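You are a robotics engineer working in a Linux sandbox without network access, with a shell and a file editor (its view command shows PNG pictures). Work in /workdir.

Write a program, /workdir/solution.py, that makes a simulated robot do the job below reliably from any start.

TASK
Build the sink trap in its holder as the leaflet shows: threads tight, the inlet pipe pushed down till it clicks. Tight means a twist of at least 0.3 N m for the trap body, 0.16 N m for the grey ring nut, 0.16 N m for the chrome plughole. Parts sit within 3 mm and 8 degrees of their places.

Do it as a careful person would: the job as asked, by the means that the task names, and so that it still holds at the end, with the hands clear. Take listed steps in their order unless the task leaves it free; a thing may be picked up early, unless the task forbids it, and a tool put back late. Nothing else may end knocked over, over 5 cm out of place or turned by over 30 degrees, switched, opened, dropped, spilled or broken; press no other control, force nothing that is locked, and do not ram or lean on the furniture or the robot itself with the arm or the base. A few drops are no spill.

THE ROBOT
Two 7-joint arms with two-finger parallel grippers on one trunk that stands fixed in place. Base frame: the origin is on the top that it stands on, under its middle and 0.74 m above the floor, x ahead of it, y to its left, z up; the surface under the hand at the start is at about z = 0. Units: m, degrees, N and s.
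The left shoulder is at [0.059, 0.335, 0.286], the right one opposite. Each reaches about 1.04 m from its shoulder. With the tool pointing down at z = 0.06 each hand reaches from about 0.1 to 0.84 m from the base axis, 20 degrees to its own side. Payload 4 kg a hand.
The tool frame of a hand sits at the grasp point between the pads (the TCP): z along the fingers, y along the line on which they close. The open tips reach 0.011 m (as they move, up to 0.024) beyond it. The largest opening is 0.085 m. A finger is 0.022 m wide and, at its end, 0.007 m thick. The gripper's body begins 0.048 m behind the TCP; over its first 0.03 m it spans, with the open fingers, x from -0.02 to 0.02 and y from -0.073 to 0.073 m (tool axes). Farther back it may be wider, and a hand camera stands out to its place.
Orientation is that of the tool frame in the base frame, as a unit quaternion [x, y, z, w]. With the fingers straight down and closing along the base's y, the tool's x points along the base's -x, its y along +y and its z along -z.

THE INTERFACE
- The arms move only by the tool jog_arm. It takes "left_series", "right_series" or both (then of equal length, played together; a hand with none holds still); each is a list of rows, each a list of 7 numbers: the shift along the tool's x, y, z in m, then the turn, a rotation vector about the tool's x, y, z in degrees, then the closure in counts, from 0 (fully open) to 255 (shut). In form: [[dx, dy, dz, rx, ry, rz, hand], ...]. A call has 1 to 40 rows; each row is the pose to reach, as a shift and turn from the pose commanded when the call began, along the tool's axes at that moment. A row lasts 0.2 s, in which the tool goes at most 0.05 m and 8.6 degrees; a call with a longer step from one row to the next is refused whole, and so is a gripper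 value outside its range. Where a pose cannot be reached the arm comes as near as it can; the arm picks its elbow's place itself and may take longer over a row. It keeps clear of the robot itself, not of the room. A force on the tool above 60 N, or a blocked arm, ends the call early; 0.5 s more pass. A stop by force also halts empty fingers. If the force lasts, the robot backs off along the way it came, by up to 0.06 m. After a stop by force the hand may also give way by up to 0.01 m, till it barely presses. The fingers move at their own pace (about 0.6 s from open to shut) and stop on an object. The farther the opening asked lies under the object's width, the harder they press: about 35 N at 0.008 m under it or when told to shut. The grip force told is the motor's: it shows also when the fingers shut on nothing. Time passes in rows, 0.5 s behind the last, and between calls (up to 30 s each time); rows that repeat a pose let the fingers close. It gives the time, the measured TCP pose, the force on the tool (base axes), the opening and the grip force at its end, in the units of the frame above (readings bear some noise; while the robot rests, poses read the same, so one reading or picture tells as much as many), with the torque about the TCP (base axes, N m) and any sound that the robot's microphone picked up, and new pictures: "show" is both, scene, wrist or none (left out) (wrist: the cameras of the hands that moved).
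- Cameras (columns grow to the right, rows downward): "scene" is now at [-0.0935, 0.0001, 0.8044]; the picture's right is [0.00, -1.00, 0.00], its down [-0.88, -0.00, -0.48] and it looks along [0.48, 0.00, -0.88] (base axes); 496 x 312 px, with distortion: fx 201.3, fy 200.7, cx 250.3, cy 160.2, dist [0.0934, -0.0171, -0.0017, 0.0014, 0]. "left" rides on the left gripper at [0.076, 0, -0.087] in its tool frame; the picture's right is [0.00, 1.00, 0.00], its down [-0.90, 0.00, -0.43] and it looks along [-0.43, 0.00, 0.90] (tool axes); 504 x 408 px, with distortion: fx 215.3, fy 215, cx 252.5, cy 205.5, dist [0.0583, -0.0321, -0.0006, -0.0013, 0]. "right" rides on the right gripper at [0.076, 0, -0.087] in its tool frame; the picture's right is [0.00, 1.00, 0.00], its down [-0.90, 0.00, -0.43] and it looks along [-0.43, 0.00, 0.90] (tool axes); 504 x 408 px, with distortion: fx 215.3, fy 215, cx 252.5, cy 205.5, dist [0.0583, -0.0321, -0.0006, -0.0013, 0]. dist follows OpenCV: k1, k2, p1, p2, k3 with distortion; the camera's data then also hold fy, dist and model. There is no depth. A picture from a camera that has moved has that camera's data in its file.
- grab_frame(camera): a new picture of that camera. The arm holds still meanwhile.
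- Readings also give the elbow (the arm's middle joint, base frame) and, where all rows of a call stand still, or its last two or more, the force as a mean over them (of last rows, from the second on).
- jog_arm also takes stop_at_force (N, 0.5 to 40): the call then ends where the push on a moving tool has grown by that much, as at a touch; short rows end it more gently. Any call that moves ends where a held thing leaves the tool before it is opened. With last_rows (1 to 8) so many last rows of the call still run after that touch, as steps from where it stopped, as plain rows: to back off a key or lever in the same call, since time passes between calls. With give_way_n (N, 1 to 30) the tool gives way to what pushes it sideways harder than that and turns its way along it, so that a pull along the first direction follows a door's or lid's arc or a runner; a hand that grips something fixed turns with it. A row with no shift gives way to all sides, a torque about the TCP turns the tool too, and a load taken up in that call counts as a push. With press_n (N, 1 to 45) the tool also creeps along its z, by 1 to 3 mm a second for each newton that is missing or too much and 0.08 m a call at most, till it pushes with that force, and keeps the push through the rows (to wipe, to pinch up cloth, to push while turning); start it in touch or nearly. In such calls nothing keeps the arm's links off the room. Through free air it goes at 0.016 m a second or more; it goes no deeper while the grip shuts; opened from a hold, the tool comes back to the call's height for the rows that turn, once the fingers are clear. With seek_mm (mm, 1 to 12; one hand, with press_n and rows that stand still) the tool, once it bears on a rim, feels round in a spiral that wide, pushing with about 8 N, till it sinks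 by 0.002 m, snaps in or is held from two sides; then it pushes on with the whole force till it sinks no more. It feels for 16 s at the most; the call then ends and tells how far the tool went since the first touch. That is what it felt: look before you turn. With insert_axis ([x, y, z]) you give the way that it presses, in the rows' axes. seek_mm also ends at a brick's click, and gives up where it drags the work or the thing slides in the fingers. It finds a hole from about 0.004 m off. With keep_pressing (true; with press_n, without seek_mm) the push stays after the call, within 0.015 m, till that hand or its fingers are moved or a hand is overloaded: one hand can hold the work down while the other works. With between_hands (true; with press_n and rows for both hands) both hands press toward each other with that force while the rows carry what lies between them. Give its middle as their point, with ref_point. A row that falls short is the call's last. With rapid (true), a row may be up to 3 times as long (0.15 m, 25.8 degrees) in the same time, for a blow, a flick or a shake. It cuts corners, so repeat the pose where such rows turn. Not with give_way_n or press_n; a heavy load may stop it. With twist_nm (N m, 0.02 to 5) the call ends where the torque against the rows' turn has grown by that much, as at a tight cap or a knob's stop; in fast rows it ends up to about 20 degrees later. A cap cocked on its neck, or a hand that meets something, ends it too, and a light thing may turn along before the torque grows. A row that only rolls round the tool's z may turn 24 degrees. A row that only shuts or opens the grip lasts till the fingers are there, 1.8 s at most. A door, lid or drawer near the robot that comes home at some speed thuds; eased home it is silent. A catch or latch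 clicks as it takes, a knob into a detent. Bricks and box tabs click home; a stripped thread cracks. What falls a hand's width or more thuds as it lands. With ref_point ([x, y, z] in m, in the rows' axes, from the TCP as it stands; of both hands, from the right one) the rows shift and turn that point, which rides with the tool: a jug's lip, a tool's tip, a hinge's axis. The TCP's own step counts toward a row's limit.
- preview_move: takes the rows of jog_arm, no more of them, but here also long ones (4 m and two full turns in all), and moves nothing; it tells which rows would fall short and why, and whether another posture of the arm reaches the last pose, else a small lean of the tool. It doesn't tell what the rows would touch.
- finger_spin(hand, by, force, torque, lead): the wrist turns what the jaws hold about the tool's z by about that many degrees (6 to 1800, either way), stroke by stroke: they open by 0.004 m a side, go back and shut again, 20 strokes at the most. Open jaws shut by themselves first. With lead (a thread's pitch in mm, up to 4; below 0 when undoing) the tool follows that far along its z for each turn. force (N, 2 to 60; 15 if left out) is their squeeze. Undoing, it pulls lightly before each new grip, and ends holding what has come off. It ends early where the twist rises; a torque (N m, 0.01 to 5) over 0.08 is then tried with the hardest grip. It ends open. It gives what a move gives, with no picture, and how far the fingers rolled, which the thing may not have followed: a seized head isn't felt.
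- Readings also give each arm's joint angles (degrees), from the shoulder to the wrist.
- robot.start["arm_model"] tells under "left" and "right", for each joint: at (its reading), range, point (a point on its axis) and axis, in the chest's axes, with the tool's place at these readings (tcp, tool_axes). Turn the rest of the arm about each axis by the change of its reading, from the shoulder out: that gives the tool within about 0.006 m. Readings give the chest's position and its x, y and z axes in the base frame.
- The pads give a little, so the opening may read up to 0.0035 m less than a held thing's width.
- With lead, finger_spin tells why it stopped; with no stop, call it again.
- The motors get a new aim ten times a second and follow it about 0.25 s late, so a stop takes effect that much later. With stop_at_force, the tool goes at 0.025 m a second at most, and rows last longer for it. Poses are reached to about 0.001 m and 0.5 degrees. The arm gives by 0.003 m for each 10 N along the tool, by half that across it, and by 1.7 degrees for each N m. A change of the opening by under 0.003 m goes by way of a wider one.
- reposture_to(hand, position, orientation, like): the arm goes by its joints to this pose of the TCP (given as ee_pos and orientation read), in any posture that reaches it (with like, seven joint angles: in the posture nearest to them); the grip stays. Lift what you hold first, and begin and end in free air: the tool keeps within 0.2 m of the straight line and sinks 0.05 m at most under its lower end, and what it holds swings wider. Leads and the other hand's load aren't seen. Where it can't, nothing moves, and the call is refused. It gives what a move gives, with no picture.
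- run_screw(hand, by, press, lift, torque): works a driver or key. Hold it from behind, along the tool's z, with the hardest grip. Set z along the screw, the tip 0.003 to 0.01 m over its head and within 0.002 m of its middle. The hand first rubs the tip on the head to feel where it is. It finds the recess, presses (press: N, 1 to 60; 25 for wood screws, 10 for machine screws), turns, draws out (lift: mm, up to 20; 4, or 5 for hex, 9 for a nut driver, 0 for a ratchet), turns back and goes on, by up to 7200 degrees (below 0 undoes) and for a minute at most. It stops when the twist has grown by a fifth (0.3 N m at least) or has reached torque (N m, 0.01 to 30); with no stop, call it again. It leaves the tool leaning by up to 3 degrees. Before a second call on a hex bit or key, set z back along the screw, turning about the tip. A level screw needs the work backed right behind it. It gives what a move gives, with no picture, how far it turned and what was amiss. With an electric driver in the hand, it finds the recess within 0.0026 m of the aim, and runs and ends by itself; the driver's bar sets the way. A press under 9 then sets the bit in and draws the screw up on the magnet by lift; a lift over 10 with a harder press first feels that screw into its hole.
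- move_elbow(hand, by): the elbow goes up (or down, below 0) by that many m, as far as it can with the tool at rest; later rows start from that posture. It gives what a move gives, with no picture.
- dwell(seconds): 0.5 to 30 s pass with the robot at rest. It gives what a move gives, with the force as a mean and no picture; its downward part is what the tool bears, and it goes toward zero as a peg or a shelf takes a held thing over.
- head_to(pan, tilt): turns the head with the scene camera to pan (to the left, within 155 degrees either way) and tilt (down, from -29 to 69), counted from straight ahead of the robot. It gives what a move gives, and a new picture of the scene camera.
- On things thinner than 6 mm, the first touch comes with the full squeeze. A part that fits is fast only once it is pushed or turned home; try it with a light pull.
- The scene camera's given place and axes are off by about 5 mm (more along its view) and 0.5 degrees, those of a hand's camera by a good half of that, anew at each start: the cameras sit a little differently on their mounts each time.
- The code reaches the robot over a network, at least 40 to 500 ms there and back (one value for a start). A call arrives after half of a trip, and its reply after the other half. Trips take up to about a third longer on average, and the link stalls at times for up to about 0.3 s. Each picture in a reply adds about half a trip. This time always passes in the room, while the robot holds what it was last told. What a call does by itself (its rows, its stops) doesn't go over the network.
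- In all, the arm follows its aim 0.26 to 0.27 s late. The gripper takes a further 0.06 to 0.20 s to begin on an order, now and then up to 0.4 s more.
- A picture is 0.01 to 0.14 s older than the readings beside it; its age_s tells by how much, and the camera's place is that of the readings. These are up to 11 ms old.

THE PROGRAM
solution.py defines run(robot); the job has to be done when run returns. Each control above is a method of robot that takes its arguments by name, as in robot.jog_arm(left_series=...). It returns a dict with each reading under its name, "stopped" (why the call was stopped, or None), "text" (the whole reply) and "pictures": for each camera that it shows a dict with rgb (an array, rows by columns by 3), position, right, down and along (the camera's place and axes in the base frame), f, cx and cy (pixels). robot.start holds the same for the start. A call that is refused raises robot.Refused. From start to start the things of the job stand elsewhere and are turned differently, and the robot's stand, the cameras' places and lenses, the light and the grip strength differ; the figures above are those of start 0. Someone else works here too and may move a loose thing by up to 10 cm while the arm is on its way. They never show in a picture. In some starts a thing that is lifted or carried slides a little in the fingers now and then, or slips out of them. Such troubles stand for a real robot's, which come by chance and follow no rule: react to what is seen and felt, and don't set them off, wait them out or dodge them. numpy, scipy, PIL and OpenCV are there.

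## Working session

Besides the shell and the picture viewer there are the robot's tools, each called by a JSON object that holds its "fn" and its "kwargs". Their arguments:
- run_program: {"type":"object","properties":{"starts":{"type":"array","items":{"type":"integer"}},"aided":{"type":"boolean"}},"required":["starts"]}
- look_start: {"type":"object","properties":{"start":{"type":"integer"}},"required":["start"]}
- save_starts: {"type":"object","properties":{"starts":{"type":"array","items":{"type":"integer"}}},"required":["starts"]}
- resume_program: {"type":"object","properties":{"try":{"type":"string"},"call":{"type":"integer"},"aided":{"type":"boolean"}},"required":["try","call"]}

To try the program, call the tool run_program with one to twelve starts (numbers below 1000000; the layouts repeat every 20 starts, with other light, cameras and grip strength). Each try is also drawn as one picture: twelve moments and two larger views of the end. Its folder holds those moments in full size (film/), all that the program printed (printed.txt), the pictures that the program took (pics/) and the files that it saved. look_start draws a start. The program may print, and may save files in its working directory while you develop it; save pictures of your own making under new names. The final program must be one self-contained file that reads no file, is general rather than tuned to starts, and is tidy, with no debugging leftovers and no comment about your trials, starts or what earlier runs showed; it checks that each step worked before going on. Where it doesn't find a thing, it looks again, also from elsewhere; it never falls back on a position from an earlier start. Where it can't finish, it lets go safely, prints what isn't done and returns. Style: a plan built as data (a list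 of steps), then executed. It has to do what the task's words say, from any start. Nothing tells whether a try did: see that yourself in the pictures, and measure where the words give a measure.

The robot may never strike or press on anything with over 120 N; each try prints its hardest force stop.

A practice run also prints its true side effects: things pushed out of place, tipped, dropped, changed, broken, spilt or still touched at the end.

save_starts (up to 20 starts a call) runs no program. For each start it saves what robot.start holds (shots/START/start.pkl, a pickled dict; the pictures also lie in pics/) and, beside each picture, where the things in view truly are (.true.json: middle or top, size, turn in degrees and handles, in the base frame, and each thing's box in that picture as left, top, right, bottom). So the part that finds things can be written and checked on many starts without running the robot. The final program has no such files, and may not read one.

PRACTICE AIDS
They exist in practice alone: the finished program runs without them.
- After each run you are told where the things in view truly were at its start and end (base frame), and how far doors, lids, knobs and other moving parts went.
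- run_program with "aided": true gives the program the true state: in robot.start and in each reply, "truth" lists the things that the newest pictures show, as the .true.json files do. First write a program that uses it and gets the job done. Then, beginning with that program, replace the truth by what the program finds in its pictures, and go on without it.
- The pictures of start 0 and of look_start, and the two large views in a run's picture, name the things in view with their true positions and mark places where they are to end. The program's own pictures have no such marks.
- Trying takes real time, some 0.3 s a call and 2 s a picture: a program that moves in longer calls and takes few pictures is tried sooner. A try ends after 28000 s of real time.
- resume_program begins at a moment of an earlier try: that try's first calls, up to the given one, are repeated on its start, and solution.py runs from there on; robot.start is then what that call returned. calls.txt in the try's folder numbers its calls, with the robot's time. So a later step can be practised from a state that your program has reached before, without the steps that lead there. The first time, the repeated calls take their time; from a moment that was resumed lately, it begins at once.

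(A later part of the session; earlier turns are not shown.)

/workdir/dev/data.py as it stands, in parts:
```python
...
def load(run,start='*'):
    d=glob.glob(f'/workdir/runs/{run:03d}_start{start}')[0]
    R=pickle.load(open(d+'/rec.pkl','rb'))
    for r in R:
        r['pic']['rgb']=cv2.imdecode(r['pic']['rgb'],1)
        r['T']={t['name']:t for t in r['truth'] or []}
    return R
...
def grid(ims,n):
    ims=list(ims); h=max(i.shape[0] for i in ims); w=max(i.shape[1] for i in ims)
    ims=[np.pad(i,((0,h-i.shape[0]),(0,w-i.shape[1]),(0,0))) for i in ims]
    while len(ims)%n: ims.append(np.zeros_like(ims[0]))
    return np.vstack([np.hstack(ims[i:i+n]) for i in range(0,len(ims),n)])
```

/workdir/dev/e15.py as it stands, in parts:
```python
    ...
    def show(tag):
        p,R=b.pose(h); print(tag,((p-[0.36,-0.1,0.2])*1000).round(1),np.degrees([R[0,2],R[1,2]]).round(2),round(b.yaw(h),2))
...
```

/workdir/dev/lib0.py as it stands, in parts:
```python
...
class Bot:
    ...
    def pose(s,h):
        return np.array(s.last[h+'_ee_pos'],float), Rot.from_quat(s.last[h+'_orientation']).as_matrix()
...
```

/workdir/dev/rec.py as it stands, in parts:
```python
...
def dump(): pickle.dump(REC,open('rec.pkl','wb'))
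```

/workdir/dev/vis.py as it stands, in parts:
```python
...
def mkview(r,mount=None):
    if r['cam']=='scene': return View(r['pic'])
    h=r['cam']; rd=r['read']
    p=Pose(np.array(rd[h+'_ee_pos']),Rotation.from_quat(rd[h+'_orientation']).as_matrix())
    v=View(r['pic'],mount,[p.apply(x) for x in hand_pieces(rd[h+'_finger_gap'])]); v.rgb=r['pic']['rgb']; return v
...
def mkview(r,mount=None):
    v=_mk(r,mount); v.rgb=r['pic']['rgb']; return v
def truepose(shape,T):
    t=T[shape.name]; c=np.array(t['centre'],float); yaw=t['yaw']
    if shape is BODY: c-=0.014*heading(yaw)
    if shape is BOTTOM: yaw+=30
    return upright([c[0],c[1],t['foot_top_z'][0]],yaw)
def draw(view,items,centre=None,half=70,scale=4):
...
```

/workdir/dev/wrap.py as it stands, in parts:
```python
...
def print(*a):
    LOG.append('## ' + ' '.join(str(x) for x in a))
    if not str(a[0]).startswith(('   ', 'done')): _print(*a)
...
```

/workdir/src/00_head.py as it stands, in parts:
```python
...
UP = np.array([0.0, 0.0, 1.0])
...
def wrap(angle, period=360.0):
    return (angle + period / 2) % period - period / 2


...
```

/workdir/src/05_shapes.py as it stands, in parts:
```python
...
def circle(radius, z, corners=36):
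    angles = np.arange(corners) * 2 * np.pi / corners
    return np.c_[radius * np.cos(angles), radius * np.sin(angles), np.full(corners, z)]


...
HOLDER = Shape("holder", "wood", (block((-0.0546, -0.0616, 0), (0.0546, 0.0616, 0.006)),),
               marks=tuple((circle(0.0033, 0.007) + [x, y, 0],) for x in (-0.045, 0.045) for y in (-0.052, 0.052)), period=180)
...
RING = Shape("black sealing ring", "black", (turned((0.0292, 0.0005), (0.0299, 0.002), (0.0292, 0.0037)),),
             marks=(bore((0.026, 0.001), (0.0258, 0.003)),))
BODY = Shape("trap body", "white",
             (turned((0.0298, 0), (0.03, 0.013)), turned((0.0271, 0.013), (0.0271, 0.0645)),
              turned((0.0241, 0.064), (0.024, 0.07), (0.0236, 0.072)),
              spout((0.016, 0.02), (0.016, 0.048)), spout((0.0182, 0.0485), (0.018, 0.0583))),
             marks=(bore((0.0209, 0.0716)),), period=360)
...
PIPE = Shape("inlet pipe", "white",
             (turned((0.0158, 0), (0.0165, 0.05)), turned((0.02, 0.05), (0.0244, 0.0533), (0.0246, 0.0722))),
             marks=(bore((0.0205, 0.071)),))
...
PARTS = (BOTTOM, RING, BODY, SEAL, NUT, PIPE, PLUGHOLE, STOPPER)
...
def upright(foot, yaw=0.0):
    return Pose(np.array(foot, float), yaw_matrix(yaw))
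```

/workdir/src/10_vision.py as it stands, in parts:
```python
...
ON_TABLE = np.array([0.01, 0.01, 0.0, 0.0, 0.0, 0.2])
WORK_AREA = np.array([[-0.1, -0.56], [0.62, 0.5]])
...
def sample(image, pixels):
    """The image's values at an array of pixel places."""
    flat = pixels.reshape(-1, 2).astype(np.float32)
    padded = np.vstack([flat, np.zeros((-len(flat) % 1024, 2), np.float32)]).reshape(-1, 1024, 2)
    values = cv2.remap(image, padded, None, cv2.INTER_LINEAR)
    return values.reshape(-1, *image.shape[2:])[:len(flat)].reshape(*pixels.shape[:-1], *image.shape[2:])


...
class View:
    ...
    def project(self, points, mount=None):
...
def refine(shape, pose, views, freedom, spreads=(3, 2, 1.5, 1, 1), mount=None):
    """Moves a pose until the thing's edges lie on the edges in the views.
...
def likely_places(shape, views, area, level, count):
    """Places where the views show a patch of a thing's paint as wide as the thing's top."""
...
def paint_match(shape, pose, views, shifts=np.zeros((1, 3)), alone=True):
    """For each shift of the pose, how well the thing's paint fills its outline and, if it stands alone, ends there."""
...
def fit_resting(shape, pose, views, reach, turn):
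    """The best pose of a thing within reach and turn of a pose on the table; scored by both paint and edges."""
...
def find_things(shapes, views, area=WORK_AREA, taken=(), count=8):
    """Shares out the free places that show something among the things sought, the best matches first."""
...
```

```bash
cd /workdir && sed -n 310,600p src/30_job.py; cat dev/wrap.py dev/vis.py dev/zoom.py dev/sum.sh
```

```text
    def best_stance(self, arm, foot, turn=None):
        """The easiest stance for setting the held part down here, turned as asked if it is not round."""
        period = self.held.shape.period if turn is not None else 0
        held_yaw = bearing(self.stance_for(foot, 0).axes @ self.grip.axes[:, 0])
        yaws = np.arange(0, 360, period or 10) + (turn - held_yaw if period else 0)
        obstacles = around(self.obstacles(), foot)
        points = hand_points(self.held.width + 0.014)
        costs = [(self.discomfort(arm, stance, points, obstacles), stance)
                 for stance in (self.stance_for(foot, yaw) for yaw in yaws)]
        cost, stance = min(costs, key=lambda entry: entry[0])
        return stance if cost < math.inf else None

    def carry(self, arm, stance):
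        """Takes the held part to a stance, as low as the things on the way allow."""
        points = np.vstack([hand_points(self.held.width), self.grip.apply(np.vstack(self.held.shape.pieces)[::3])])
        start = arm.stance.shifted(UP * 0.02)
        floor = min(start.position[2], stance.position[2])
        marks = [start] + arm.way(start.at(floor), stance.at(floor), 0.015)
        obstacles = self.obstacles()
        heights = np.array([mark.position[2] + lift_needed(mark.apply(points), near(obstacles, mark.position, 0.16), 0.015)
                            for mark in marks])
        heights[-1] = max(heights[-1], stance.position[2])
        steps = np.abs(np.arange(len(marks))[:, None] - np.arange(len(marks)))
        heights = np.max(heights - 0.02 * np.maximum(steps - 1, 0), axis=1)
        route = arm.way(arm.stance, start.at(heights[0]), 0.015)
        route += [mark.at(height) for mark, height in zip(marks[1:], heights[1:])]
        stopped = arm.follow(route + arm.way(route[-1], stance, 0.015) + [stance])
        self.check_hold(arm)
        if stopped:
            raise Astray(self.held.shape) if "left the tool" in stopped else Trouble(f"the {arm.name} arm was stopped")

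    def held_height(self, arm):
        return arm.tool.apply(self.grip.foot)[2]

    def lower(self, arm, height, force=3.0):
        """Lets the held part down till it bears on something, or till its foot is at this height."""
        arm.move(arm.stance.shifted(UP * (height - self.held_height(arm))), 0.0012, stop_at_force=force)
        self.check_hold(arm)

    def release(self, arm):
        """Opens the fingers, and notes the part as lying under them."""
        pose = arm.tool.carrying(self.grip)
        self.loose[self.held.shape] = upright(at_height(pose.foot, 0), pose.yaw)
        arm.set_fingers(self.held.width + 0.014)
        self.held = self.grip = None

    def free_spot(self, arm):
        """A stance for putting the held part down where there is room and an upright hand reaches."""
        spots = floor_grid(np.array([[0.16, -0.42], [0.5, 0.32]]), 0.02).reshape(-1, 3)
        room = gaps(spots, self.obstacles())[0].min(axis=1)
        spans = np.array([np.linalg.norm((spots - each.shoulder)[:, :2], axis=1) for each in self.arms])
        handy = (spans.min(axis=0) > 0.29) & (np.linalg.norm(spots - self.axis(arm), axis=1) > 0.12)
        costs = np.linalg.norm((spots - arm.position)[:, :2], axis=1) + 10 * np.maximum(0.075 - room, 0)
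        for spot in spots[handy][costs[handy].argsort()][:40]:
            stance = self.best_stance(arm, spot)
            if stance:
                return stance
        raise Trouble(f"there is no room to put the {self.held.name} down")

    def put_aside(self, arm):
        print("   aside", self.held.name)
        with contextlib.suppress(Astray):
            self.carry(arm, self.free_spot(arm).shifted(UP * 0.02))
            self.lower(arm, -0.004)
        self.release(arm)

    def seat(self, arm):
        """Lets the held part down into its seat, pushing it past a chamfer or feeling for the way in if need be."""
        seat = self.held.seat
        wiggle = [[0, 0, 0, 0, 0, angle] for angle in (0, 2, 4, 6, 8, 6, 4, 2, 0, -2, -4, -6, -8, -4, 0)]
        ways = [lambda: self.lower(arm, seat - 0.004, 3),
                lambda: self.lower(arm, seat - 0.004, 8),
                lambda: arm.jog(wiggle, press_n=6, twist_nm=0.2),
                lambda: arm.jog(np.zeros((3, 6)), press_n=8, seek_mm=3)]
        for way in ways:
            way()
            self.check_hold(arm)
            print("   seat", self.held.name, ways.index(way), round(1000 * (self.held_height(arm) - seat), 1))
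            if self.held_height(arm) < seat + 0.002:
                return True
        return False

    def stance_over_seat(self, arm, gap):
        """The stance with the held part this far above where it goes in; None if it needs another grip."""
        stance = self.best_stance(arm, at_height(self.axis(arm), self.held.seat), self.holder[arm].yaw + self.held.yaw)
        if stance is None or abs(stance.pitch) > 8:
            return None
        return stance.shifted(UP * (self.held.entry + gap - self.held.seat))

    def offer(self, arm):
        """Takes the held part to its seat; tells whether it went in."""
        for _ in range(2):
            stance = self.stance_over_seat(arm, 0.014)
            if stance is None:
                break
            self.carry(arm, stance)
            stance = self.check_grip(arm) and self.stance_over_seat(arm, 0.004)
            if not stance:
                break
            arm.settle(stance)
            if self.seat(arm):
                return True
        return False

    def set_in(self, fitting):
        """Gets a part to rest in its seat and lets go of it; gives the arm that did it."""
        shape = fitting.shape
        for _ in range(8):
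            arm = self.pick(fitting)
            try:
                felt = self.offer(arm)
                if not felt:
                    self.put_aside(arm)
                    continue
            except Astray:
                print("   dropped", fitting.name)
                felt = False
            self.release(arm)
            by_holder = np.linalg.norm((arm.position - self.axis(arm))[:2]) < 0.06
            pose = self.inspect(arm, fitting, fitting.seat) if by_holder else None
            if felt if pose is None else (self.in_place(shape, pose, fitting.seat)
                                          and (shape is not BODY or abs(wrap(pose.yaw - fitting.yaw)) < 4)):
                del self.loose[shape]
                self.built[shape] = upright(UP * fitting.seat, fitting.yaw)
                return arm
            if pose is None:
                self.search(shape)
            else:
                self.loose[shape] = self.holder[arm].carrying(pose)
        raise Trouble(f"the {fitting.name} could not be set in")

    # ------------------------------------------------------------ threads and the catch

    def regrip(self, arm, fitting, height, roll):
        """Opens, turns back and takes hold again of a part whose foot is at this height."""
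        arm.opening = fitting.width + 0.014
        arm.swing(arm.upright_at(at_height(self.axis(arm), height + fitting.tips + tip_length(fitting.width)), roll), 0.008)
        arm.set_fingers(fitting.width - SQUEEZE)
        if not self.holds(arm, fitting):
            raise Trouble(f"the {fitting.name} is not where it was set in")

    @staticmethod
    def turn(arm, angle, pace, **options):
        """Turns clockwise; gives the angle done and whether the twist stopped it."""
        before = bearing(arm.axes[:, 1])
        rows = [[0, 0, 0, 0, 0, part] for part in np.linspace(0, angle, math.ceil(angle / pace) + 1)[1:]]
        stopped = arm.jog(rows, **options)
        return wrap(before - bearing(arm.axes[:, 1]) - angle / 2) + angle / 2, stopped

    def tighten(self, arm, fitting):
        """Turns slowly till the twist rises, then in small steps; tells whether the full twist was reached."""
        room = arm.roll(arm.stance) + 60
        if room > 0:
            self.turn(arm, min(room, 100), 2.5, twist_nm=0.12)
        while arm.roll(arm.stance) > -STROKE / 2:
            twist = arm.read("torque")[2]
            print("   twist", round(arm.roll(arm.stance), 1), twist)
            if twist > fitting.twist:
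                return True
            step = 4.0 if twist < fitting.twist - 0.15 else 2.0
            arm.jog([[0, 0, 0, 0, 0, step / 2]] + [[0, 0, 0, 0, 0, step]] * 2)
        return False

    def drive(self, arm, fitting):
        """Screws a seated part on, stroke by stroke, till it is tight."""
        turned = 0.0
        for _ in range(12):
            self.regrip(arm, fitting, np.interp(turned, (0, THREAD_TURN), (fitting.seat, fitting.home)), STROKE / 2)
            free, stopped = min(STROKE, THREAD_TURN - 50 - turned), True
            if free > 10:
                angle, stopped = self.turn(arm, free, ROLL_STEP, press_n=5, twist_nm=0.2)
                turned += angle
                print("   stroke", round(turned), arm.position, arm.read("contact_force"), arm.read("torque"), stopped)
            if stopped and self.tighten(arm, fitting):
                arm.set_fingers(fitting.width + 0.014)
                return
        raise Trouble(f"the {fitting.name} does not get tight")

    def latch(self, arm, fitting, height):
        """Pushes down on the top part, ever harder, until the inlet pipe has clicked."""
        if self.link.latched:
            return
        self.regrip(arm, fitting, height, arm.roll(arm.stance))
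        for force in (5, 8, 12, 16, 20):
            if not self.link.latched:
                arm.jog(np.zeros((4, 6)), press_n=force)
        arm.set_fingers(fitting.width + 0.014)
        if not self.link.latched:
            raise Trouble("the inlet pipe does not click")

    def hold_pipe(self):
        """The left hand takes the pipe's cup from the side; gives the stance it came from."""
        arm = self.use(self.left)
        cup = at_height(self.axis(arm), CUP_HEIGHT)
        for yaw in range(-90, -140, -5):
            stance, waiting = (Stance(cup - short * heading(yaw), yaw, 89) for short in (0.007, 0.085))
            if min(np.linalg.norm((each.wrist - arm.shoulder)[:2]) for each in (stance, waiting)) > 0.265:
                break
        arm.rise(TRAVEL_HEIGHT)
        arm.opening = 0.07
        arm.travel(Stance(waiting.position, yaw, 65))
        arm.settle(waiting)
        stopped = arm.move(stance, 0.01, stop_at_force=6)
        if not stopped:
            arm.settle(stance)
            arm.set_fingers(INLET_PIPE.width - SQUEEZE, 3)
        if stopped or not self.holds(arm, INLET_PIPE):
            raise Trouble("the left hand cannot take hold of the pipe")
        # Turned back into the middle of the holder's play, the catch bears none of the twist.
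        arm.jog([[0, 0, 0, -angle, 0, 0] for angle in (1, 2, 3)], ref_point=[0, 0, 0.007])
        return waiting

    def check_home(self, arm, fitting):
        height = fitting.home or fitting.seat
        pose = self.inspect(arm, fitting, height)
        if pose and not self.in_place(fitting.shape, pose, height):
            raise Trouble(f"the {fitting.name} is fast but not in its place")
        self.built[fitting.shape] = upright(UP * height, fitting.yaw)

    # ------------------------------------------------------------ steps

    def clear_sweep(self, fitting):
        """Moves a tall part out of the circle that the outlet sweeps."""
        pose = self.loose.get(fitting.shape)
        if pose and np.linalg.norm(pose.foot - self.axis(self.left)) < 0.1:
            self.put_aside(self.pick(fitting))

    def screw(self, fitting):
        arm = self.set_in(fitting)
        self.drive(arm, fitting)
        self.check_home(arm, fitting)

    def click(self, fitting):
        self.link.latched = False
        arm = self.set_in(fitting)
        self.latch(arm, fitting, fitting.seat)
        self.check_home(arm, fitting)

    def screw_into_pipe(self, fitting):
        """One hand holds the pipe, whose catch would not stand the twist, while the other screws."""
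        self.set_in(fitting)
        waiting = self.hold_pipe()
        self.right.travel(self.right.upright_at(self.axis(self.right), STROKE / 2))
        self.drive(self.right, fitting)
        self.left.set_fingers(0.07)
        self.left.move(waiting)
        self.use(self.left).move(Stance(at_height(waiting.position, TRAVEL_HEIGHT), waiting.yaw, 65))
        self.left.travel(self.left.upright_at(self.axis(self.left), 50))
        self.check_home(self.left, fitting)
        self.latch(self.left, fitting, fitting.home)

    def close(self, fitting):
        self.latch(self.set_in(fitting), fitting, fitting.seat)

    def withdraw(self):
        """Puts down what is held and takes both hands away."""
        if self.held:
            self.put_aside(self.worker)
        for arm in sorted(self.arms, key=lambda each: abs(each.stance.pitch)):
            if arm.read("finger_force") > 5:
                arm.set_fingers(arm.gap + 0.02)
            arm.park()


PLAN = [
    ("find the holder and the parts", Job.survey),
    ("set the trap bottom into the holder", Job.set_in, TRAP_BOTTOM),
    ("lay the black ring over its thread", Job.set_in, BLACK_RING),
    ("make room for the outlet", Job.clear_sweep, INLET_PIPE),
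    ("screw on the trap body", Job.screw, TRAP_BODY),
    ("lay in the red seal", Job.set_in, RED_SEAL),
    ("screw on the grey ring nut", Job.screw, RING_NUT),
    ("push in the inlet pipe till it clicks", Job.click, INLET_PIPE),
    ("screw in the chrome plughole", Job.screw_into_pipe, CHROME_PLUGHOLE),
    ("put in the blue stopper", Job.close, BLUE_STOPPER),
]


def run(robot):
    job = Job(robot)
    for index, (task, action, *arguments) in enumerate(PLAN):
        try:
            action(job, *arguments)
        except (Trouble, robot.Refused) as trouble:
            print(f"stopped because {trouble}; not done: " + "; ".join(step[0] for step in PLAN[index:]))
            break
        print(f"done: {task}")
    try:
        job.withdraw()
    except (Trouble, robot.Refused) as trouble:
        print(f"the hands are not parked because {trouble}")


# ---- development wrapper: log of calls, record of pictures
import pickle, sys, traceback
REC = []; LOG = []
class Spy:
    def __init__(s, robot): s.r = robot; s.start = robot.start; s.Refused = robot.Refused; s.last = dict(robot.start); s.n = 0
    def __getattr__(s, name):
        def call(**kw):
            r = getattr(s.r, name)(**kw); s.n += 1
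            f = sys._getframe(1); chain = []; loc = {}
            while f and f.f_code.co_name != 'run':
                chain.append(f.f_code.co_name)
                if f.f_locals.get('fitting') and 'part' not in loc: loc['part'] = f.f_locals['fitting'].name
                f = f.f_back
            chain = [c for c in chain[::-1] if c not in ('call', 'jog', 'follow', '<listcomp>', '_run')]
            if name == 'grab_frame':
                cam = kw['camera']; pic = dict(r['pictures'][cam]); pic['rgb'] = cv2.imencode('.png', pic['rgb'])[1]
                REC.append({'tag': '/'.join(chain), 'part': loc.get('part'), 'cam': cam, 'pic': pic, 'truth': r.get('truth'), 'n': s.n,
                            'read': {k: v for k, v in s.last.items() if k not in ('pictures', 'truth', 'arm_model', 'text')},
                            'mount': JOB[0].arms[cam == 'right'].mount.copy() if JOB else None,
                            'grip': (JOB[0].grip.foot, JOB[0].grip.axes) if JOB and JOB[0].grip else None,
                            'holder': {a.name: (p.foot, p.yaw) for a, p in JOB[0].holder.items()} if JOB else None})
                LOG.append(f"{s.n} {'/'.join(chain)} PIC {len(REC)-1}" + (f" heard: {r['heard']}" if r.get('heard') else ''))
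            elif name == 'preview_move':
                LOG.append(f"{s.n} {'/'.join(chain)} {r['text'][:200]}")
            else:
                s.last.update(r)
                h = kw.get('hand') or ('left' if 'left_series' in kw else 'right')
                R = Rotation.from_quat(r[h + '_orientation']).as_matrix()
                extra = [l for l in r['text'].split('\n') if not l.startswith(('left_', 'right_', 'time', 'chest', 'head', 'left joints', 'right joints', 'truth'))]
                LOG.append(f"{s.n} {'/'.join(chain)} {h[0]} t{r['time']} p{r[h+'_ee_pos']} y{wrap(bearing(R[:,1])-90):.1f} z{np.degrees(R[:2,2]).round(1)} F{r[h+'_contact_force']} T{r[h+'_torque']} g{r[h+'_finger_gap']}/{r[h+'_finger_force']} J{[round(x) for x in r[h+'_joint angles']]} {' / '.join(extra)}")
            return r
        return call
JOB = []
_init = Job.__init__
def _init2(self, robot):
    _init(self, robot); JOB.append(self)
Job.__init__ = _init2
_run = run
_print = print
def print(*a):
    LOG.append('## ' + ' '.join(str(x) for x in a))
    if not str(a[0]).startswith(('   ', 'done')): _print(*a)
def run(robot):
    try: _run(Spy(robot))
    except Exception: print(traceback.format_exc())
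    finally:
        pickle.dump(REC, open('rec.pkl', 'wb')); open('log.txt', 'w').write('\n'.join(LOG) + '\n')
import sys; sys.path.insert(0,'/workdir/dev')
from data import *
import glob
for f in sorted(glob.glob('/workdir/src/*.py')): exec(compile(open(f).read(),f,'exec'),globals())
def mkview(r,mount=None):
    if r['cam']=='scene': return View(r['pic'])
    h=r['cam']; rd=r['read']
    p=Pose(np.array(rd[h+'_ee_pos']),Rotation.from_quat(rd[h+'_orientation']).as_matrix())
    v=View(r['pic'],mount,[p.apply(x) for x in hand_pieces(rd[h+'_finger_gap'])]); v.rgb=r['pic']['rgb']; return v
_mk=mkview
def mkview(r,mount=None):
    v=_mk(r,mount); v.rgb=r['pic']['rgb']; return v
def truepose(shape,T):
    t=T[shape.name]; c=np.array(t['centre'],float); yaw=t['yaw']
    if shape is BODY: c-=0.014*heading(yaw)
    if shape is BOTTOM: yaw+=30
    return upright([c[0],c[1],t['foot_top_z'][0]],yaw)
def draw(view,items,centre=None,half=70,scale=4):
    if centre is None: u,v=252,204; hx,hy=252,204
    else: u,v=view.project(np.array(centre)[None])[0]; hx=hy=half
    M=np.array([[1/scale,0,u-hx],[0,1/scale,v-hy]])
    im=cv2.warpAffine(view.rgb[:,:,::-1].copy(),M,(int(2*hx*scale),int(2*hy*scale)),flags=cv2.INTER_CUBIC|cv2.WARP_INVERSE_MAP)
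    for shape,pose in items:
        pts,n,inner=outline(shape,pose,view); px=view.project(pose.apply(pts)); ok=sample(view.clear,px)>0.5
        for p,o in zip((px-[u-hx,v-hy])*scale,ok):
            cv2.circle(im,(int(round(p[0])),int(round(p[1]))),1,(255,0,255) if o else (0,255,255),-1)
    return im
import sys; sys.path.insert(0,'/workdir/dev')
from vis import *
def shp(name): return next(s for s in PARTS if s.name==name)
def zoom(R,i,shape=None,half=75,scale=4,fit=True,overlay=True):
    r=R[i]; v=mkview(r,r['mount']); shape=shape or shp(r['part']); tp=truepose(shape,r['T'])
    p=refine(shape,tp,[v],ON_TABLE*[1,1,1,1,1,shape.period>0],(2,1.5,1,1)) if fit else tp
    print(i,r['tag'],shape.name,((p.foot-tp.foot)*1000).round(1),round(wrap(p.yaw-tp.yaw),1),round(p.score,2))
    return draw(v,[(shape,p)] if overlay else [],tp.foot+UP*shape.height*0.5,half,scale)
if __name__=='__main__':
    R=load(int(sys.argv[1]),sys.argv[2]); idx=[int(x) for x in sys.argv[3:]]
    cv2.imwrite('/workdir/pics/show.png',grid([zoom(R,i,half=70,scale=4,overlay=o) for o in (False,True) for i in idx],len(idx)))
#!/bin/bash
# sum.sh RUN : condensed log
for d in /workdir/runs/$1_start${2:-*}; do echo "== $(basename $d)"; grep -h "^##" $d/log.txt | grep -v -E "twist|stroke|done:" | cut -c4-250 | sed -E 's/^ *//; s/black sealing //; s/trap //; s/grey ring //; s/chrome //; s/inlet //; s/blue //; s/red //; s/np.float[0-9]*//g; s/\[ +/[/g' | tr -s ' ' | paste -sd'|' ; grep -h -E "heard|left the|leaves|out of reach|blocked|above 60" $d/log.txt | sed -E 's/ t[0-9.]+ p.*J\[[^]]*\]//' | cut -c1-200; done
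```

```bash
cd /workdir && cat dev/data.py && ls runs | tail -40 | paste -sd' ' && cat > dev/t6.py <<'EOF'
import sys,time; sys.path.insert(0,'/workdir/dev')
from zoom import *
for run,s in [(31,21),(29,20),(29,22),(26,30),(23,20)]:
    R=load(run,s)
    print(run,s,[(i,r['tag'][-22:],r['cam'][0],r.get('mount') is not None) for i,r in enumerate(R[:20])])
EOF
python dev/t6.py
```

```text
import pickle,glob,cv2,numpy as np
def load(run,start='*'):
    d=glob.glob(f'/workdir/runs/{run:03d}_start{start}')[0]
    R=pickle.load(open(d+'/rec.pkl','rb'))
    for r in R:
        r['pic']['rgb']=cv2.imdecode(r['pic']['rgb'],1)
        r['T']={t['name']:t for t in r['truth'] or []}
    return R
def alltruth(R):
    T={}
    for r in R: T.update(r['T'])
    return T
def grid(ims,n):
    ims=list(ims); h=max(i.shape[0] for i in ims); w=max(i.shape[1] for i in ims)
    ims=[np.pad(i,((0,h-i.shape[0]),(0,w-i.shape[1]),(0,0))) for i in ims]
    while len(ims)%n: ims.append(np.zeros_like(ims[0]))
    return np.vstack([np.hstack(ims[i:i+n]) for i in range(0,len(ims),n)])
007_start0 008_start0 009_start0 010_start0 011_start0 012_start0 013_start0 014_start0 015_start0 016_start0 017_start0 018_start0 019_start0 020_start0 021_start25 021_start31 022_start28 023_start20 023_start21 023_start22 023_start23 023_start24 023_start25 023_start26 023_start27 023_start28 023_start29 024_start28 025_start20 026_start21 026_start22 026_start30 027_start20 028_start20 029_start20 029_start21 029_start22 030_start20 031_start21 031_start25
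31 21 [(0, 'survey/overview/look', 'l', True), (1, 'survey/overview/look', 'l', True), (2, 'survey/overview/look', 'l', True), (3, 'survey/overview/look', 'r', True), (4, 'survey/overview/look', 'r', True), (5, 'survey/overview/look', 'r', True), (6, 'ey/measure_holder/look', 'r', True), (7, 'ey/measure_holder/look', 'r', True), (8, 'ey/measure_holder/look', 'r', True), (9, 'ey/measure_holder/look', 'r', True), (10, 'ey/measure_holder/look', 'r', True), (11, 'ey/measure_holder/look', 'r', True)]
29 20 [(0, 'survey/overview/look', 'l', True), (1, 'survey/overview/look', 'l', True), (2, 'survey/overview/look', 'l', True), (3, 'survey/overview/look', 'r', True), (4, 'survey/overview/look', 'r', True), (5, 'survey/overview/look', 'r', True), (6, 'ey/measure_holder/look', 'r', True), (7, 'ey/measure_holder/look', 'r', True), (8, 'ey/measure_holder/look', 'r', True), (9, 'ey/measure_holder/look', 'r', True), (10, 'ey/measure_holder/look', 'r', True), (11, 'ey/measure_holder/look', 'r', True), (12, 'ey/measure_holder/look', 'l', True), (13, 'ey/measure_holder/look', 'l', True), (14, 'ey/measure_holder/look', 'l', True), (15, 'ey/measure_holder/look', 'l', True), (16, 'ey/measure_holder/look', 'l', True), (17, 'ey/measure_holder/look', 'l', True), (18, 'set_in/pick/sight/look', 'l', True), (19, 'set_in/pick/sight/look', 'l', True)]
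29 22 [(0, 'survey/overview/look', 'l', True), (1, 'survey/overview/look', 'l', True), (2, 'survey/overview/look', 'l', True), (3, 'survey/overview/look', 'r', True), (4, 'survey/overview/look', 'r', True), (5, 'survey/overview/look', 'r', True), (6, 'ey/measure_holder/look', 'r', True), (7, 'ey/measure_holder/look', 'r', True), (8, 'ey/measure_holder/look', 'r', True), (9, 'ey/measure_holder/look', 'r', True), (10, 'ey/measure_holder/look', 'r', True), (11, 'ey/measure_holder/look', 'r', True), (12, 'ey/measure_holder/look', 'l', True), (13, 'ey/measure_holder/look', 'l', True), (14, 'ey/measure_holder/look', 'l', True), (15, 'ey/measure_holder/look', 'l', True), (16, 'ey/measure_holder/look', 'l', True), (17, 'ey/measure_holder/look', 'l', True), (18, 'set_in/pick/sight/look', 'l', True), (19, 'set_in/pick/sight/look', 'l', True)]
26 30 [(0, 'survey/overview/look', 'l', True), (1, 'survey/overview/look', 'l', True), (2, 'survey/overview/look', 'l', True), (3, 'survey/overview/look', 'r', True), (4, 'survey/overview/look', 'r', True), (5, 'survey/overview/look', 'r', True), (6, 'ey/measure_holder/look', 'r', True), (7, 'ey/measure_holder/look', 'r', True), (8, 'ey/measure_holder/look', 'r', True), (9, 'ey/measure_holder/look', 'r', True), (10, 'ey/measure_holder/look', 'r', True), (11, 'ey/measure_holder/look', 'r', True), (12, 'ey/measure_holder/look', 'l', True), (13, 'ey/measure_holder/look', 'l', True), (14, 'ey/measure_holder/look', 'l', True), (15, 'ey/measure_holder/look', 'l', True), (16, 'ey/measure_holder/look', 'l', True), (17, 'ey/measure_holder/look', 'l', True), (18, 'closeups/look', 'l', True), (19, 'closeups/look', 'l', True)]
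23 20 [(0, 'scene', 's', False), (1, 'survey', 'l', False), (2, 'survey', 'l', False), (3, 'survey', 'l', False), (4, 'holder', 'l', False), (5, 'holder', 'l', False), (6, 'holder', 'l', False), (7, 'holder', 'l', False), (8, 'holder', 'l', False), (9, 'holder', 'l', False), (10, 'survey', 'r', False), (11, 'survey', 'r', False), (12, 'survey', 'r', False), (13, 'holder', 'r', False), (14, 'holder', 'r', False), (15, 'holder', 'r', False), (16, 'holder', 'r', False), (17, 'holder', 'r', False), (18, 'holder', 'r', False)]
```

```bash
cd /workdir && cat > dev/t5.py <<'EOF'
import sys,time; sys.path.insert(0,'/workdir/dev')
from zoom import *
L=[(31,21),(31,25),(29,20),(29,21),(29,22),(26,30),(26,21),(26,22)]+[(23,s) for s in range(20,30)]
def emulate(run,s):
    R=load(run,s)
    mounts={'left':np.zeros(6),'right':np.zeros(6)}
    ov=[r for r in R if r['tag'] in('survey','survey/overview/look')][:6]
    T={}
    for r in ov: T.update(r['T'])
    vs=[mkview(r,mounts[r['cam']]) for r in ov]
    rough=find_things([HOLDER],vs,count=3).get(HOLDER)
    if rough is None: return None
    hs={}
    for cam in mounts:
        hv=[mkview(r,mounts[cam]) for r in R[:20] if r['cam']==cam and (r['tag']=='holder' or 'measure_holder' in r['tag'])]
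        if not hv: continue
        start = max((refine(HOLDER, upright(rough.foot, rough.yaw + turn), hv, ON_TABLE, (8, 5, 3, 3, 2, 2)) for turn in (0, 90)), key=lambda pose: pose.score)
        hs[cam] = refine(HOLDER, start, hv, ON_TABLE, (8, 5, 3, 2, 1.5, 1, 1), mounts[cam])
    return vs,T,hs
if __name__=='__main__':
  for run,s in L[int(sys.argv[1])::2]:
    e=emulate(run,s)
    if e is None: print(run,s,'NO HOLDER'); continue
    vs,T,hs=e
    t=time.time()
    F=find_things(PARTS,vs,taken=[hs['right'].foot])
    o=[f"{np.linalg.norm((F[sh].foot-truepose(sh,T).foot))*1000:.0f}/{F[sh].score:.2f}" if sh in F and sh.name in T else 'MISS' for sh in PARTS]
    print(run,s,[(round(h.yaw),round(h.score,2)) for h in hs.values()],' '.join(o),round(wrap(F[BODY].yaw-truepose(BODY,T).yaw)) if BODY in F else '',round(time.time()-t,1))
EOF
(python dev/t5.py 0 > /tmp/a0 2>&1 & python dev/t5.py 1 > /tmp/a1 2>&1; wait); cat /tmp/a0 /tmp/a1
```

```text
31 21 [(0, 0.99)] 5/0.42 5/0.34 MISS 4/0.58 1/0.26 0/0.54 2/0.55 0/0.59  10.3
29 20 [(0, 1.0), (0, 1.0)] 1/0.48 2/0.74 1/0.44 1/0.73 2/0.41 2/0.37 1/0.64 1/0.58 0 10.7
29 22 [(0, 0.99), (0, 0.99)] 1/0.53 0/0.72 1/0.46 0/0.56 2/0.41 1/0.43 1/0.64 1/0.56 0 11.4
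26 21 [(0, 1.0), (0, 1.0)] 0/0.46 1/0.71 0/0.52 1/0.62 0/0.55 1/0.56 1/0.64 0/0.59 0 12.4
23 20 [(0, 1.0), (0, 1.0)] 1/0.51 1/0.78 1/0.45 0/0.75 2/0.40 2/0.34 1/0.65 1/0.58 0 11.0
23 22 [(0, 0.99), (0, 1.0)] 1/0.52 1/0.73 1/0.45 1/0.59 1/0.39 1/0.44 1/0.65 1/0.55 0 12.8
23 24 [(0, 0.99), (0, 0.99)] 1/0.61 0/0.69 1/0.48 1/0.65 1/0.53 1/0.48 1/0.61 1/0.56 0 16.0
23 26 [(0, 0.99), (0, 1.0)] 1/0.46 1/0.67 1/0.45 1/0.67 1/0.42 1/0.49 1/0.59 1/0.57 0 14.0
23 28 [(0, 0.99), (0, 0.99)] 1/0.49 1/0.77 1/0.54 1/0.66 1/0.52 1/0.53 1/0.40 1/0.51 0 12.2
31 25 [(0, 0.99)] 1/0.41 1/0.41 2/0.49 3/0.38 2/0.37 1/0.47 2/0.43 2/0.56 0 9.4
29 21 [(0, 0.99), (0, 1.0)] 0/0.47 1/0.72 0/0.53 0/0.62 0/0.55 1/0.52 2/0.61 0/0.59 0 12.6
26 30 [(0, 1.0), (0, 1.0)] 0/0.46 1/0.67 0/0.47 1/0.80 1/0.48 1/0.55 1/0.64 1/0.59 0 10.6
26 22 [(0, 0.99), (0, 0.99)] 1/0.54 0/0.73 1/0.47 0/0.55 1/0.43 0/0.44 1/0.66 0/0.56 0 11.5
23 21 [(0, 0.99), (0, 1.0)] 1/0.49 0/0.71 0/0.52 0/0.59 0/0.51 0/0.51 2/0.60 0/0.58 0 14.8
23 23 [(0, 0.99), (0, 0.99)] 2/0.41 1/0.71 2/0.41 0/0.58 1/0.44 1/0.47 1/0.67 1/0.56 -1 15.2
23 25 [(0, 0.99), (0, 0.99)] 1/0.40 1/0.86 1/0.47 1/0.76 1/0.49 1/0.47 1/0.44 2/0.54 0 14.7
23 27 [(0, 0.99), (0, 0.99)] 0/0.46 0/0.67 0/0.36 0/0.59 1/0.43 0/0.25 1/0.59 1/0.48 0 9.9
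23 29 [(0, 0.99), (0, 1.0)] 0/0.51 1/0.48 1/0.39 1/0.52 1/0.53 1/0.41 0/0.65 1/0.64 1 14.2
```

```bash
cd /workdir && cat > dev/t7.py <<'EOF'
import sys,time; sys.path.insert(0,'/workdir/dev')
from t5 import *
for run,s in [(23,27),(23,20)]:
    vs,T,hs=emulate(run,s)
    M=[(shape, fit_resting(shape, upright(place), vs, 0.008, shape.period / 2)) for shape in PARTS for level in ((0.010, 0.0) if shape is RING else (0.0,)) for place in likely_places(shape, vs, WORK_AREA, level, 8)]
    for sh,p in sorted(M,key=lambda m:-m[1].score):
        if p.score>0.12:
            d={o:np.linalg.norm((p.foot-truepose(o,T).foot)[:2]) for o in PARTS}; o=min(d,key=d.get)
            print(sh.name,round(p.score,2),'on',o.name if d[o]<0.035 else p.foot.round(2),round(d[o]*1000))
    if s==27:
        p=truepose(PIPE,T)
        cv2.imwrite('/workdir/pics/show.png',grid([draw(v,[(PIPE,p)],p.foot+UP*0.04,50,4) for v in vs],3))
    print()
EOF
python dev/t7.py
```

```text
black sealing ring 0.67 on black sealing ring 0
chrome plughole 0.59 on chrome plughole 1
red seal 0.59 on red seal 0
blue stopper 0.48 on blue stopper 1
trap bottom 0.46 on trap bottom 0
grey ring nut 0.43 on grey ring nut 1
trap body 0.36 on trap body 0
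inlet pipe 0.25 on inlet pipe 0
black sealing ring 0.24 on black sealing ring 3
grey ring nut 0.23 on chrome plughole 2
chrome plughole 0.21 on grey ring nut 3
chrome plughole 0.16 on trap bottom 4
inlet pipe 0.16 on trap body 1
grey ring nut 0.13 on trap bottom 2
inlet pipe 0.12 on trap bottom 6

black sealing ring 0.78 on black sealing ring 1
red seal 0.75 on red seal 0
chrome plughole 0.65 on chrome plughole 1
blue stopper 0.58 on blue stopper 1
trap bottom 0.51 on trap bottom 1
trap body 0.45 on trap body 1
grey ring nut 0.4 on grey ring nut 2
inlet pipe 0.34 on inlet pipe 2
black sealing ring 0.29 on black sealing ring 3
chrome plughole 0.2 on trap bottom 1
chrome plughole 0.19 on grey ring nut 2
grey ring nut 0.19 on chrome plughole 1
grey ring nut 0.16 on trap bottom 2
inlet pipe 0.14 on trap body 1
inlet pipe 0.13 on trap bottom 9
```

View /workdir/pics/show.png

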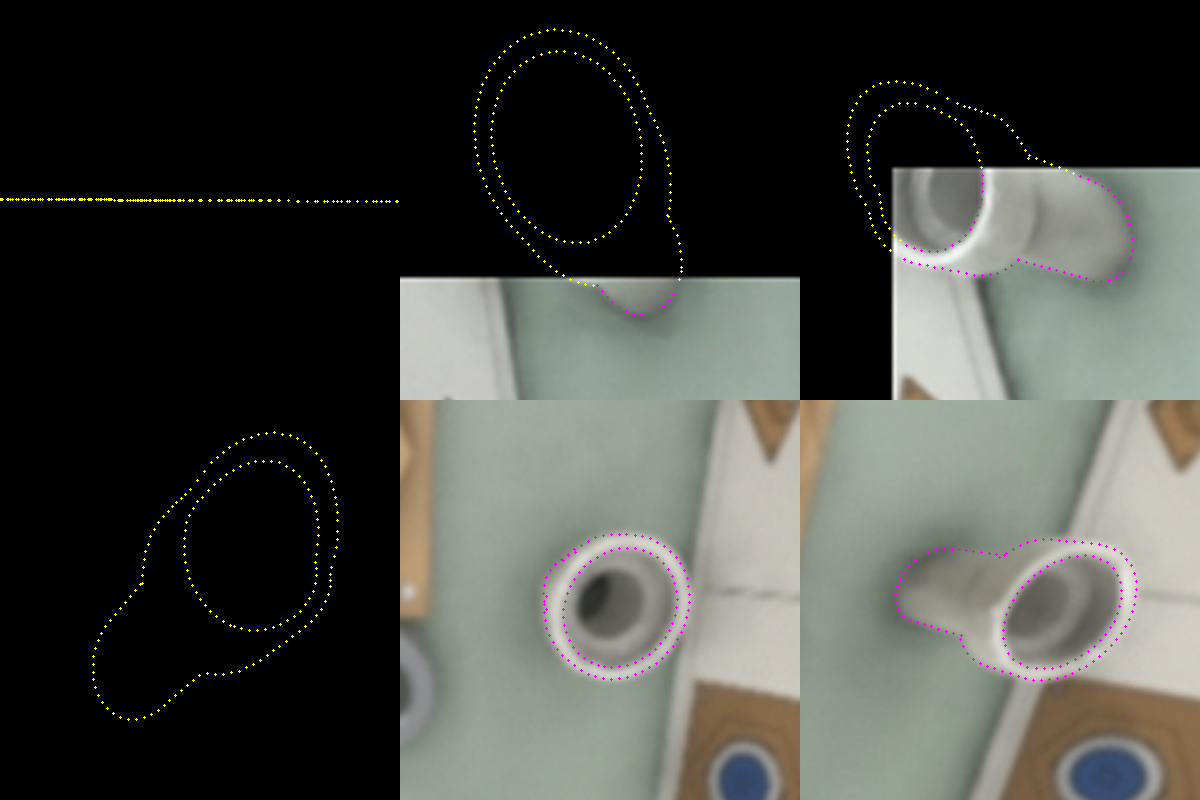

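```bash
cd /workdir && cat dev/t1.py; cat > dev/t7.py <<'EOF'
import sys,time,pickle; sys.path.insert(0,'/workdir/dev')
from t5 import *
out=[]
for run,s in [(26,30)]+[(23,s) for s in range(20,30)][:]:
    if s%2!=int(sys.argv[1]): continue
    vs,T,hs=emulate(run,s)
    M=[(shape, fit_resting(shape, upright(place), vs, 0.008, shape.period / 2)) for shape in PARTS for level in ((0.010, 0.0) if shape is RING else (0.0,)) for place in likely_places(shape, vs, WORK_AREA, level, 8)]
    for sh,p in M:
        if p.score>0.03:
            d={o:np.linalg.norm((p.foot-truepose(o,T).foot)[:2]) for o in PARTS}; o=min(d,key=d.get)
            v2=[view for view in vs if sample(view.clear, view.project(p.foot + circle(0.02, sh.height, 8))).sum() > 2]
            pm=paint_match(sh,p,v2)[0]; pin=paint_match(sh,p,v2,alone=False)[0]
            kind='true' if o is sh and np.linalg.norm(p.foot-truepose(o,T).foot)<0.004 else 'self' if o is sh and d[o]<0.035 else 'other' if d[o]<0.035 else 'bg'
            out.append((s,sh.name,kind,p.score/pm,pm,pin))
pickle.dump(out,open(f'/tmp/t7_{sys.argv[1]}.pkl','wb'))
EOF
(python dev/t7.py 0 & python dev/t7.py 1; wait); python - <<'EOF'
import pickle,numpy as np
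O=pickle.load(open('/tmp/t7_0.pkl','rb'))+pickle.load(open('/tmp/t7_1.pkl','rb'))
for n in sorted({o[1] for o in O}):
    for k in ('true','other','bg'):
        A=np.array([o[3:] for o in O if o[1]==n and o[2]==k])
        if len(A):
            f=(np.min if k=='true' else np.max)
            print(n,k,len(A),f(A,axis=0).round(2),'e*p',f(A[:,0]*A[:,1]).round(2),'e*sqrt p',f(A[:,0]*np.sqrt(A[:,1])).round(2),'e*mean',f(A[:,0]*(A[:,1]+A[:,2])/2).round(2))
EOF
```

```text
import sys,time; sys.path.insert(0,'/workdir/dev')
from zoom import *
rng=np.random.default_rng(1)
for run,s in ((29,20),(29,22),(29,21),(26,21),(26,22),(26,30)):
    R=load(run,s); out={}
    for i,r in enumerate(R):
        if not (r['tag'].endswith('sight/look') or 'closeups' in r['tag']): continue
        sh=shp(r['part']); v=mkview(r,r['mount']); tp=truepose(sh,r['T'])
        p0=upright(tp.foot+np.r_[rng.normal(size=2)*0.002,0],tp.yaw+rng.normal()*5)
        t=time.time(); p=fit_resting(sh,p0,[v],0.006,min(sh.period/2,20)); t=time.time()-t
        neg=max(fit_resting(sh,upright(tp.foot+d*heading(a),tp.yaw),[v],0.006,min(sh.period/2,20)).score for a,d in ((0,0.015),(120,0.02),(240,0.04)))
        out.setdefault(sh.name,[]).append(f"{np.linalg.norm(p.foot-tp.foot)*1000:.1f}/{wrap(p.yaw-tp.yaw,sh.period) if sh.period else 0:.0f}/{p.score:.2f}/{neg:.2f}")
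    print(run,s)
    for k,v in out.items(): print('  ',k[-8:],' '.join(v))
black sealing ring true 11 [0.93 0.51 0.53] e*p 0.48 e*sqrt p 0.67 e*mean 0.49
black sealing ring other 2 [0.58 0.23 0.25] e*p 0.13 e*sqrt p 0.27 e*mean 0.13
black sealing ring bg 11 [0.51 0.22 0.61] e*p 0.08 e*sqrt p 0.17 e*mean 0.15
blue stopper true 11 [0.95 0.48 0.48] e*p 0.48 e*sqrt p 0.69 e*mean 0.48
chrome plughole true 11 [0.72 0.55 0.66] e*p 0.4 e*sqrt p 0.54 e*mean 0.45
chrome plughole other 32 [0.68 0.51 0.82] e*p 0.29 e*sqrt p 0.42 e*mean 0.34
chrome plughole bg 18 [0.51 0.28 0.89] e*p 0.11 e*sqrt p 0.22 e*mean 0.2
grey ring nut true 11 [0.69 0.51 0.53] e*p 0.39 e*sqrt p 0.53 e*mean 0.4
grey ring nut other 36 [0.62 0.43 0.8 ] e*p 0.25 e*sqrt p 0.39 e*mean 0.32
grey ring nut bg 13 [0.5  0.23 0.85] e*p 0.08 e*sqrt p 0.19 e*mean 0.17
inlet pipe true 11 [0.84 0.3  0.46] e*p 0.25 e*sqrt p 0.46 e*mean 0.36
inlet pipe other 42 [0.64 0.39 0.82] e*p 0.21 e*sqrt p 0.35 e*mean 0.34
inlet pipe bg 1 [0.21 0.21 0.28] e*p 0.04 e*sqrt p 0.1 e*mean 0.05
red seal true 11 [0.87 0.56 0.57] e*p 0.52 e*sqrt p 0.7 e*mean 0.53
red seal bg 44 [0.43 0.34 0.91] e*p 0.14 e*sqrt p 0.25 e*mean 0.25
trap body true 11 [0.72 0.49 0.54] e*p 0.36 e*sqrt p 0.52 e*mean 0.38
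trap body other 17 [0.56 0.3  0.34] e*p 0.13 e*sqrt p 0.27 e*mean 0.14
trap body bg 1 [0.31 0.23 0.81] e*p 0.07 e*sqrt p 0.15 e*mean 0.16
trap bottom true 11 [0.8  0.44 0.48] e*p 0.4 e*sqrt p 0.58 e*mean 0.42
trap bottom other 32 [0.62 0.48 0.78] e*p 0.16 e*sqrt p 0.31 e*mean 0.3
trap bottom bg 4 [0.38 0.21 0.84] e*p 0.08 e*sqrt p 0.17 e*mean 0.19
```

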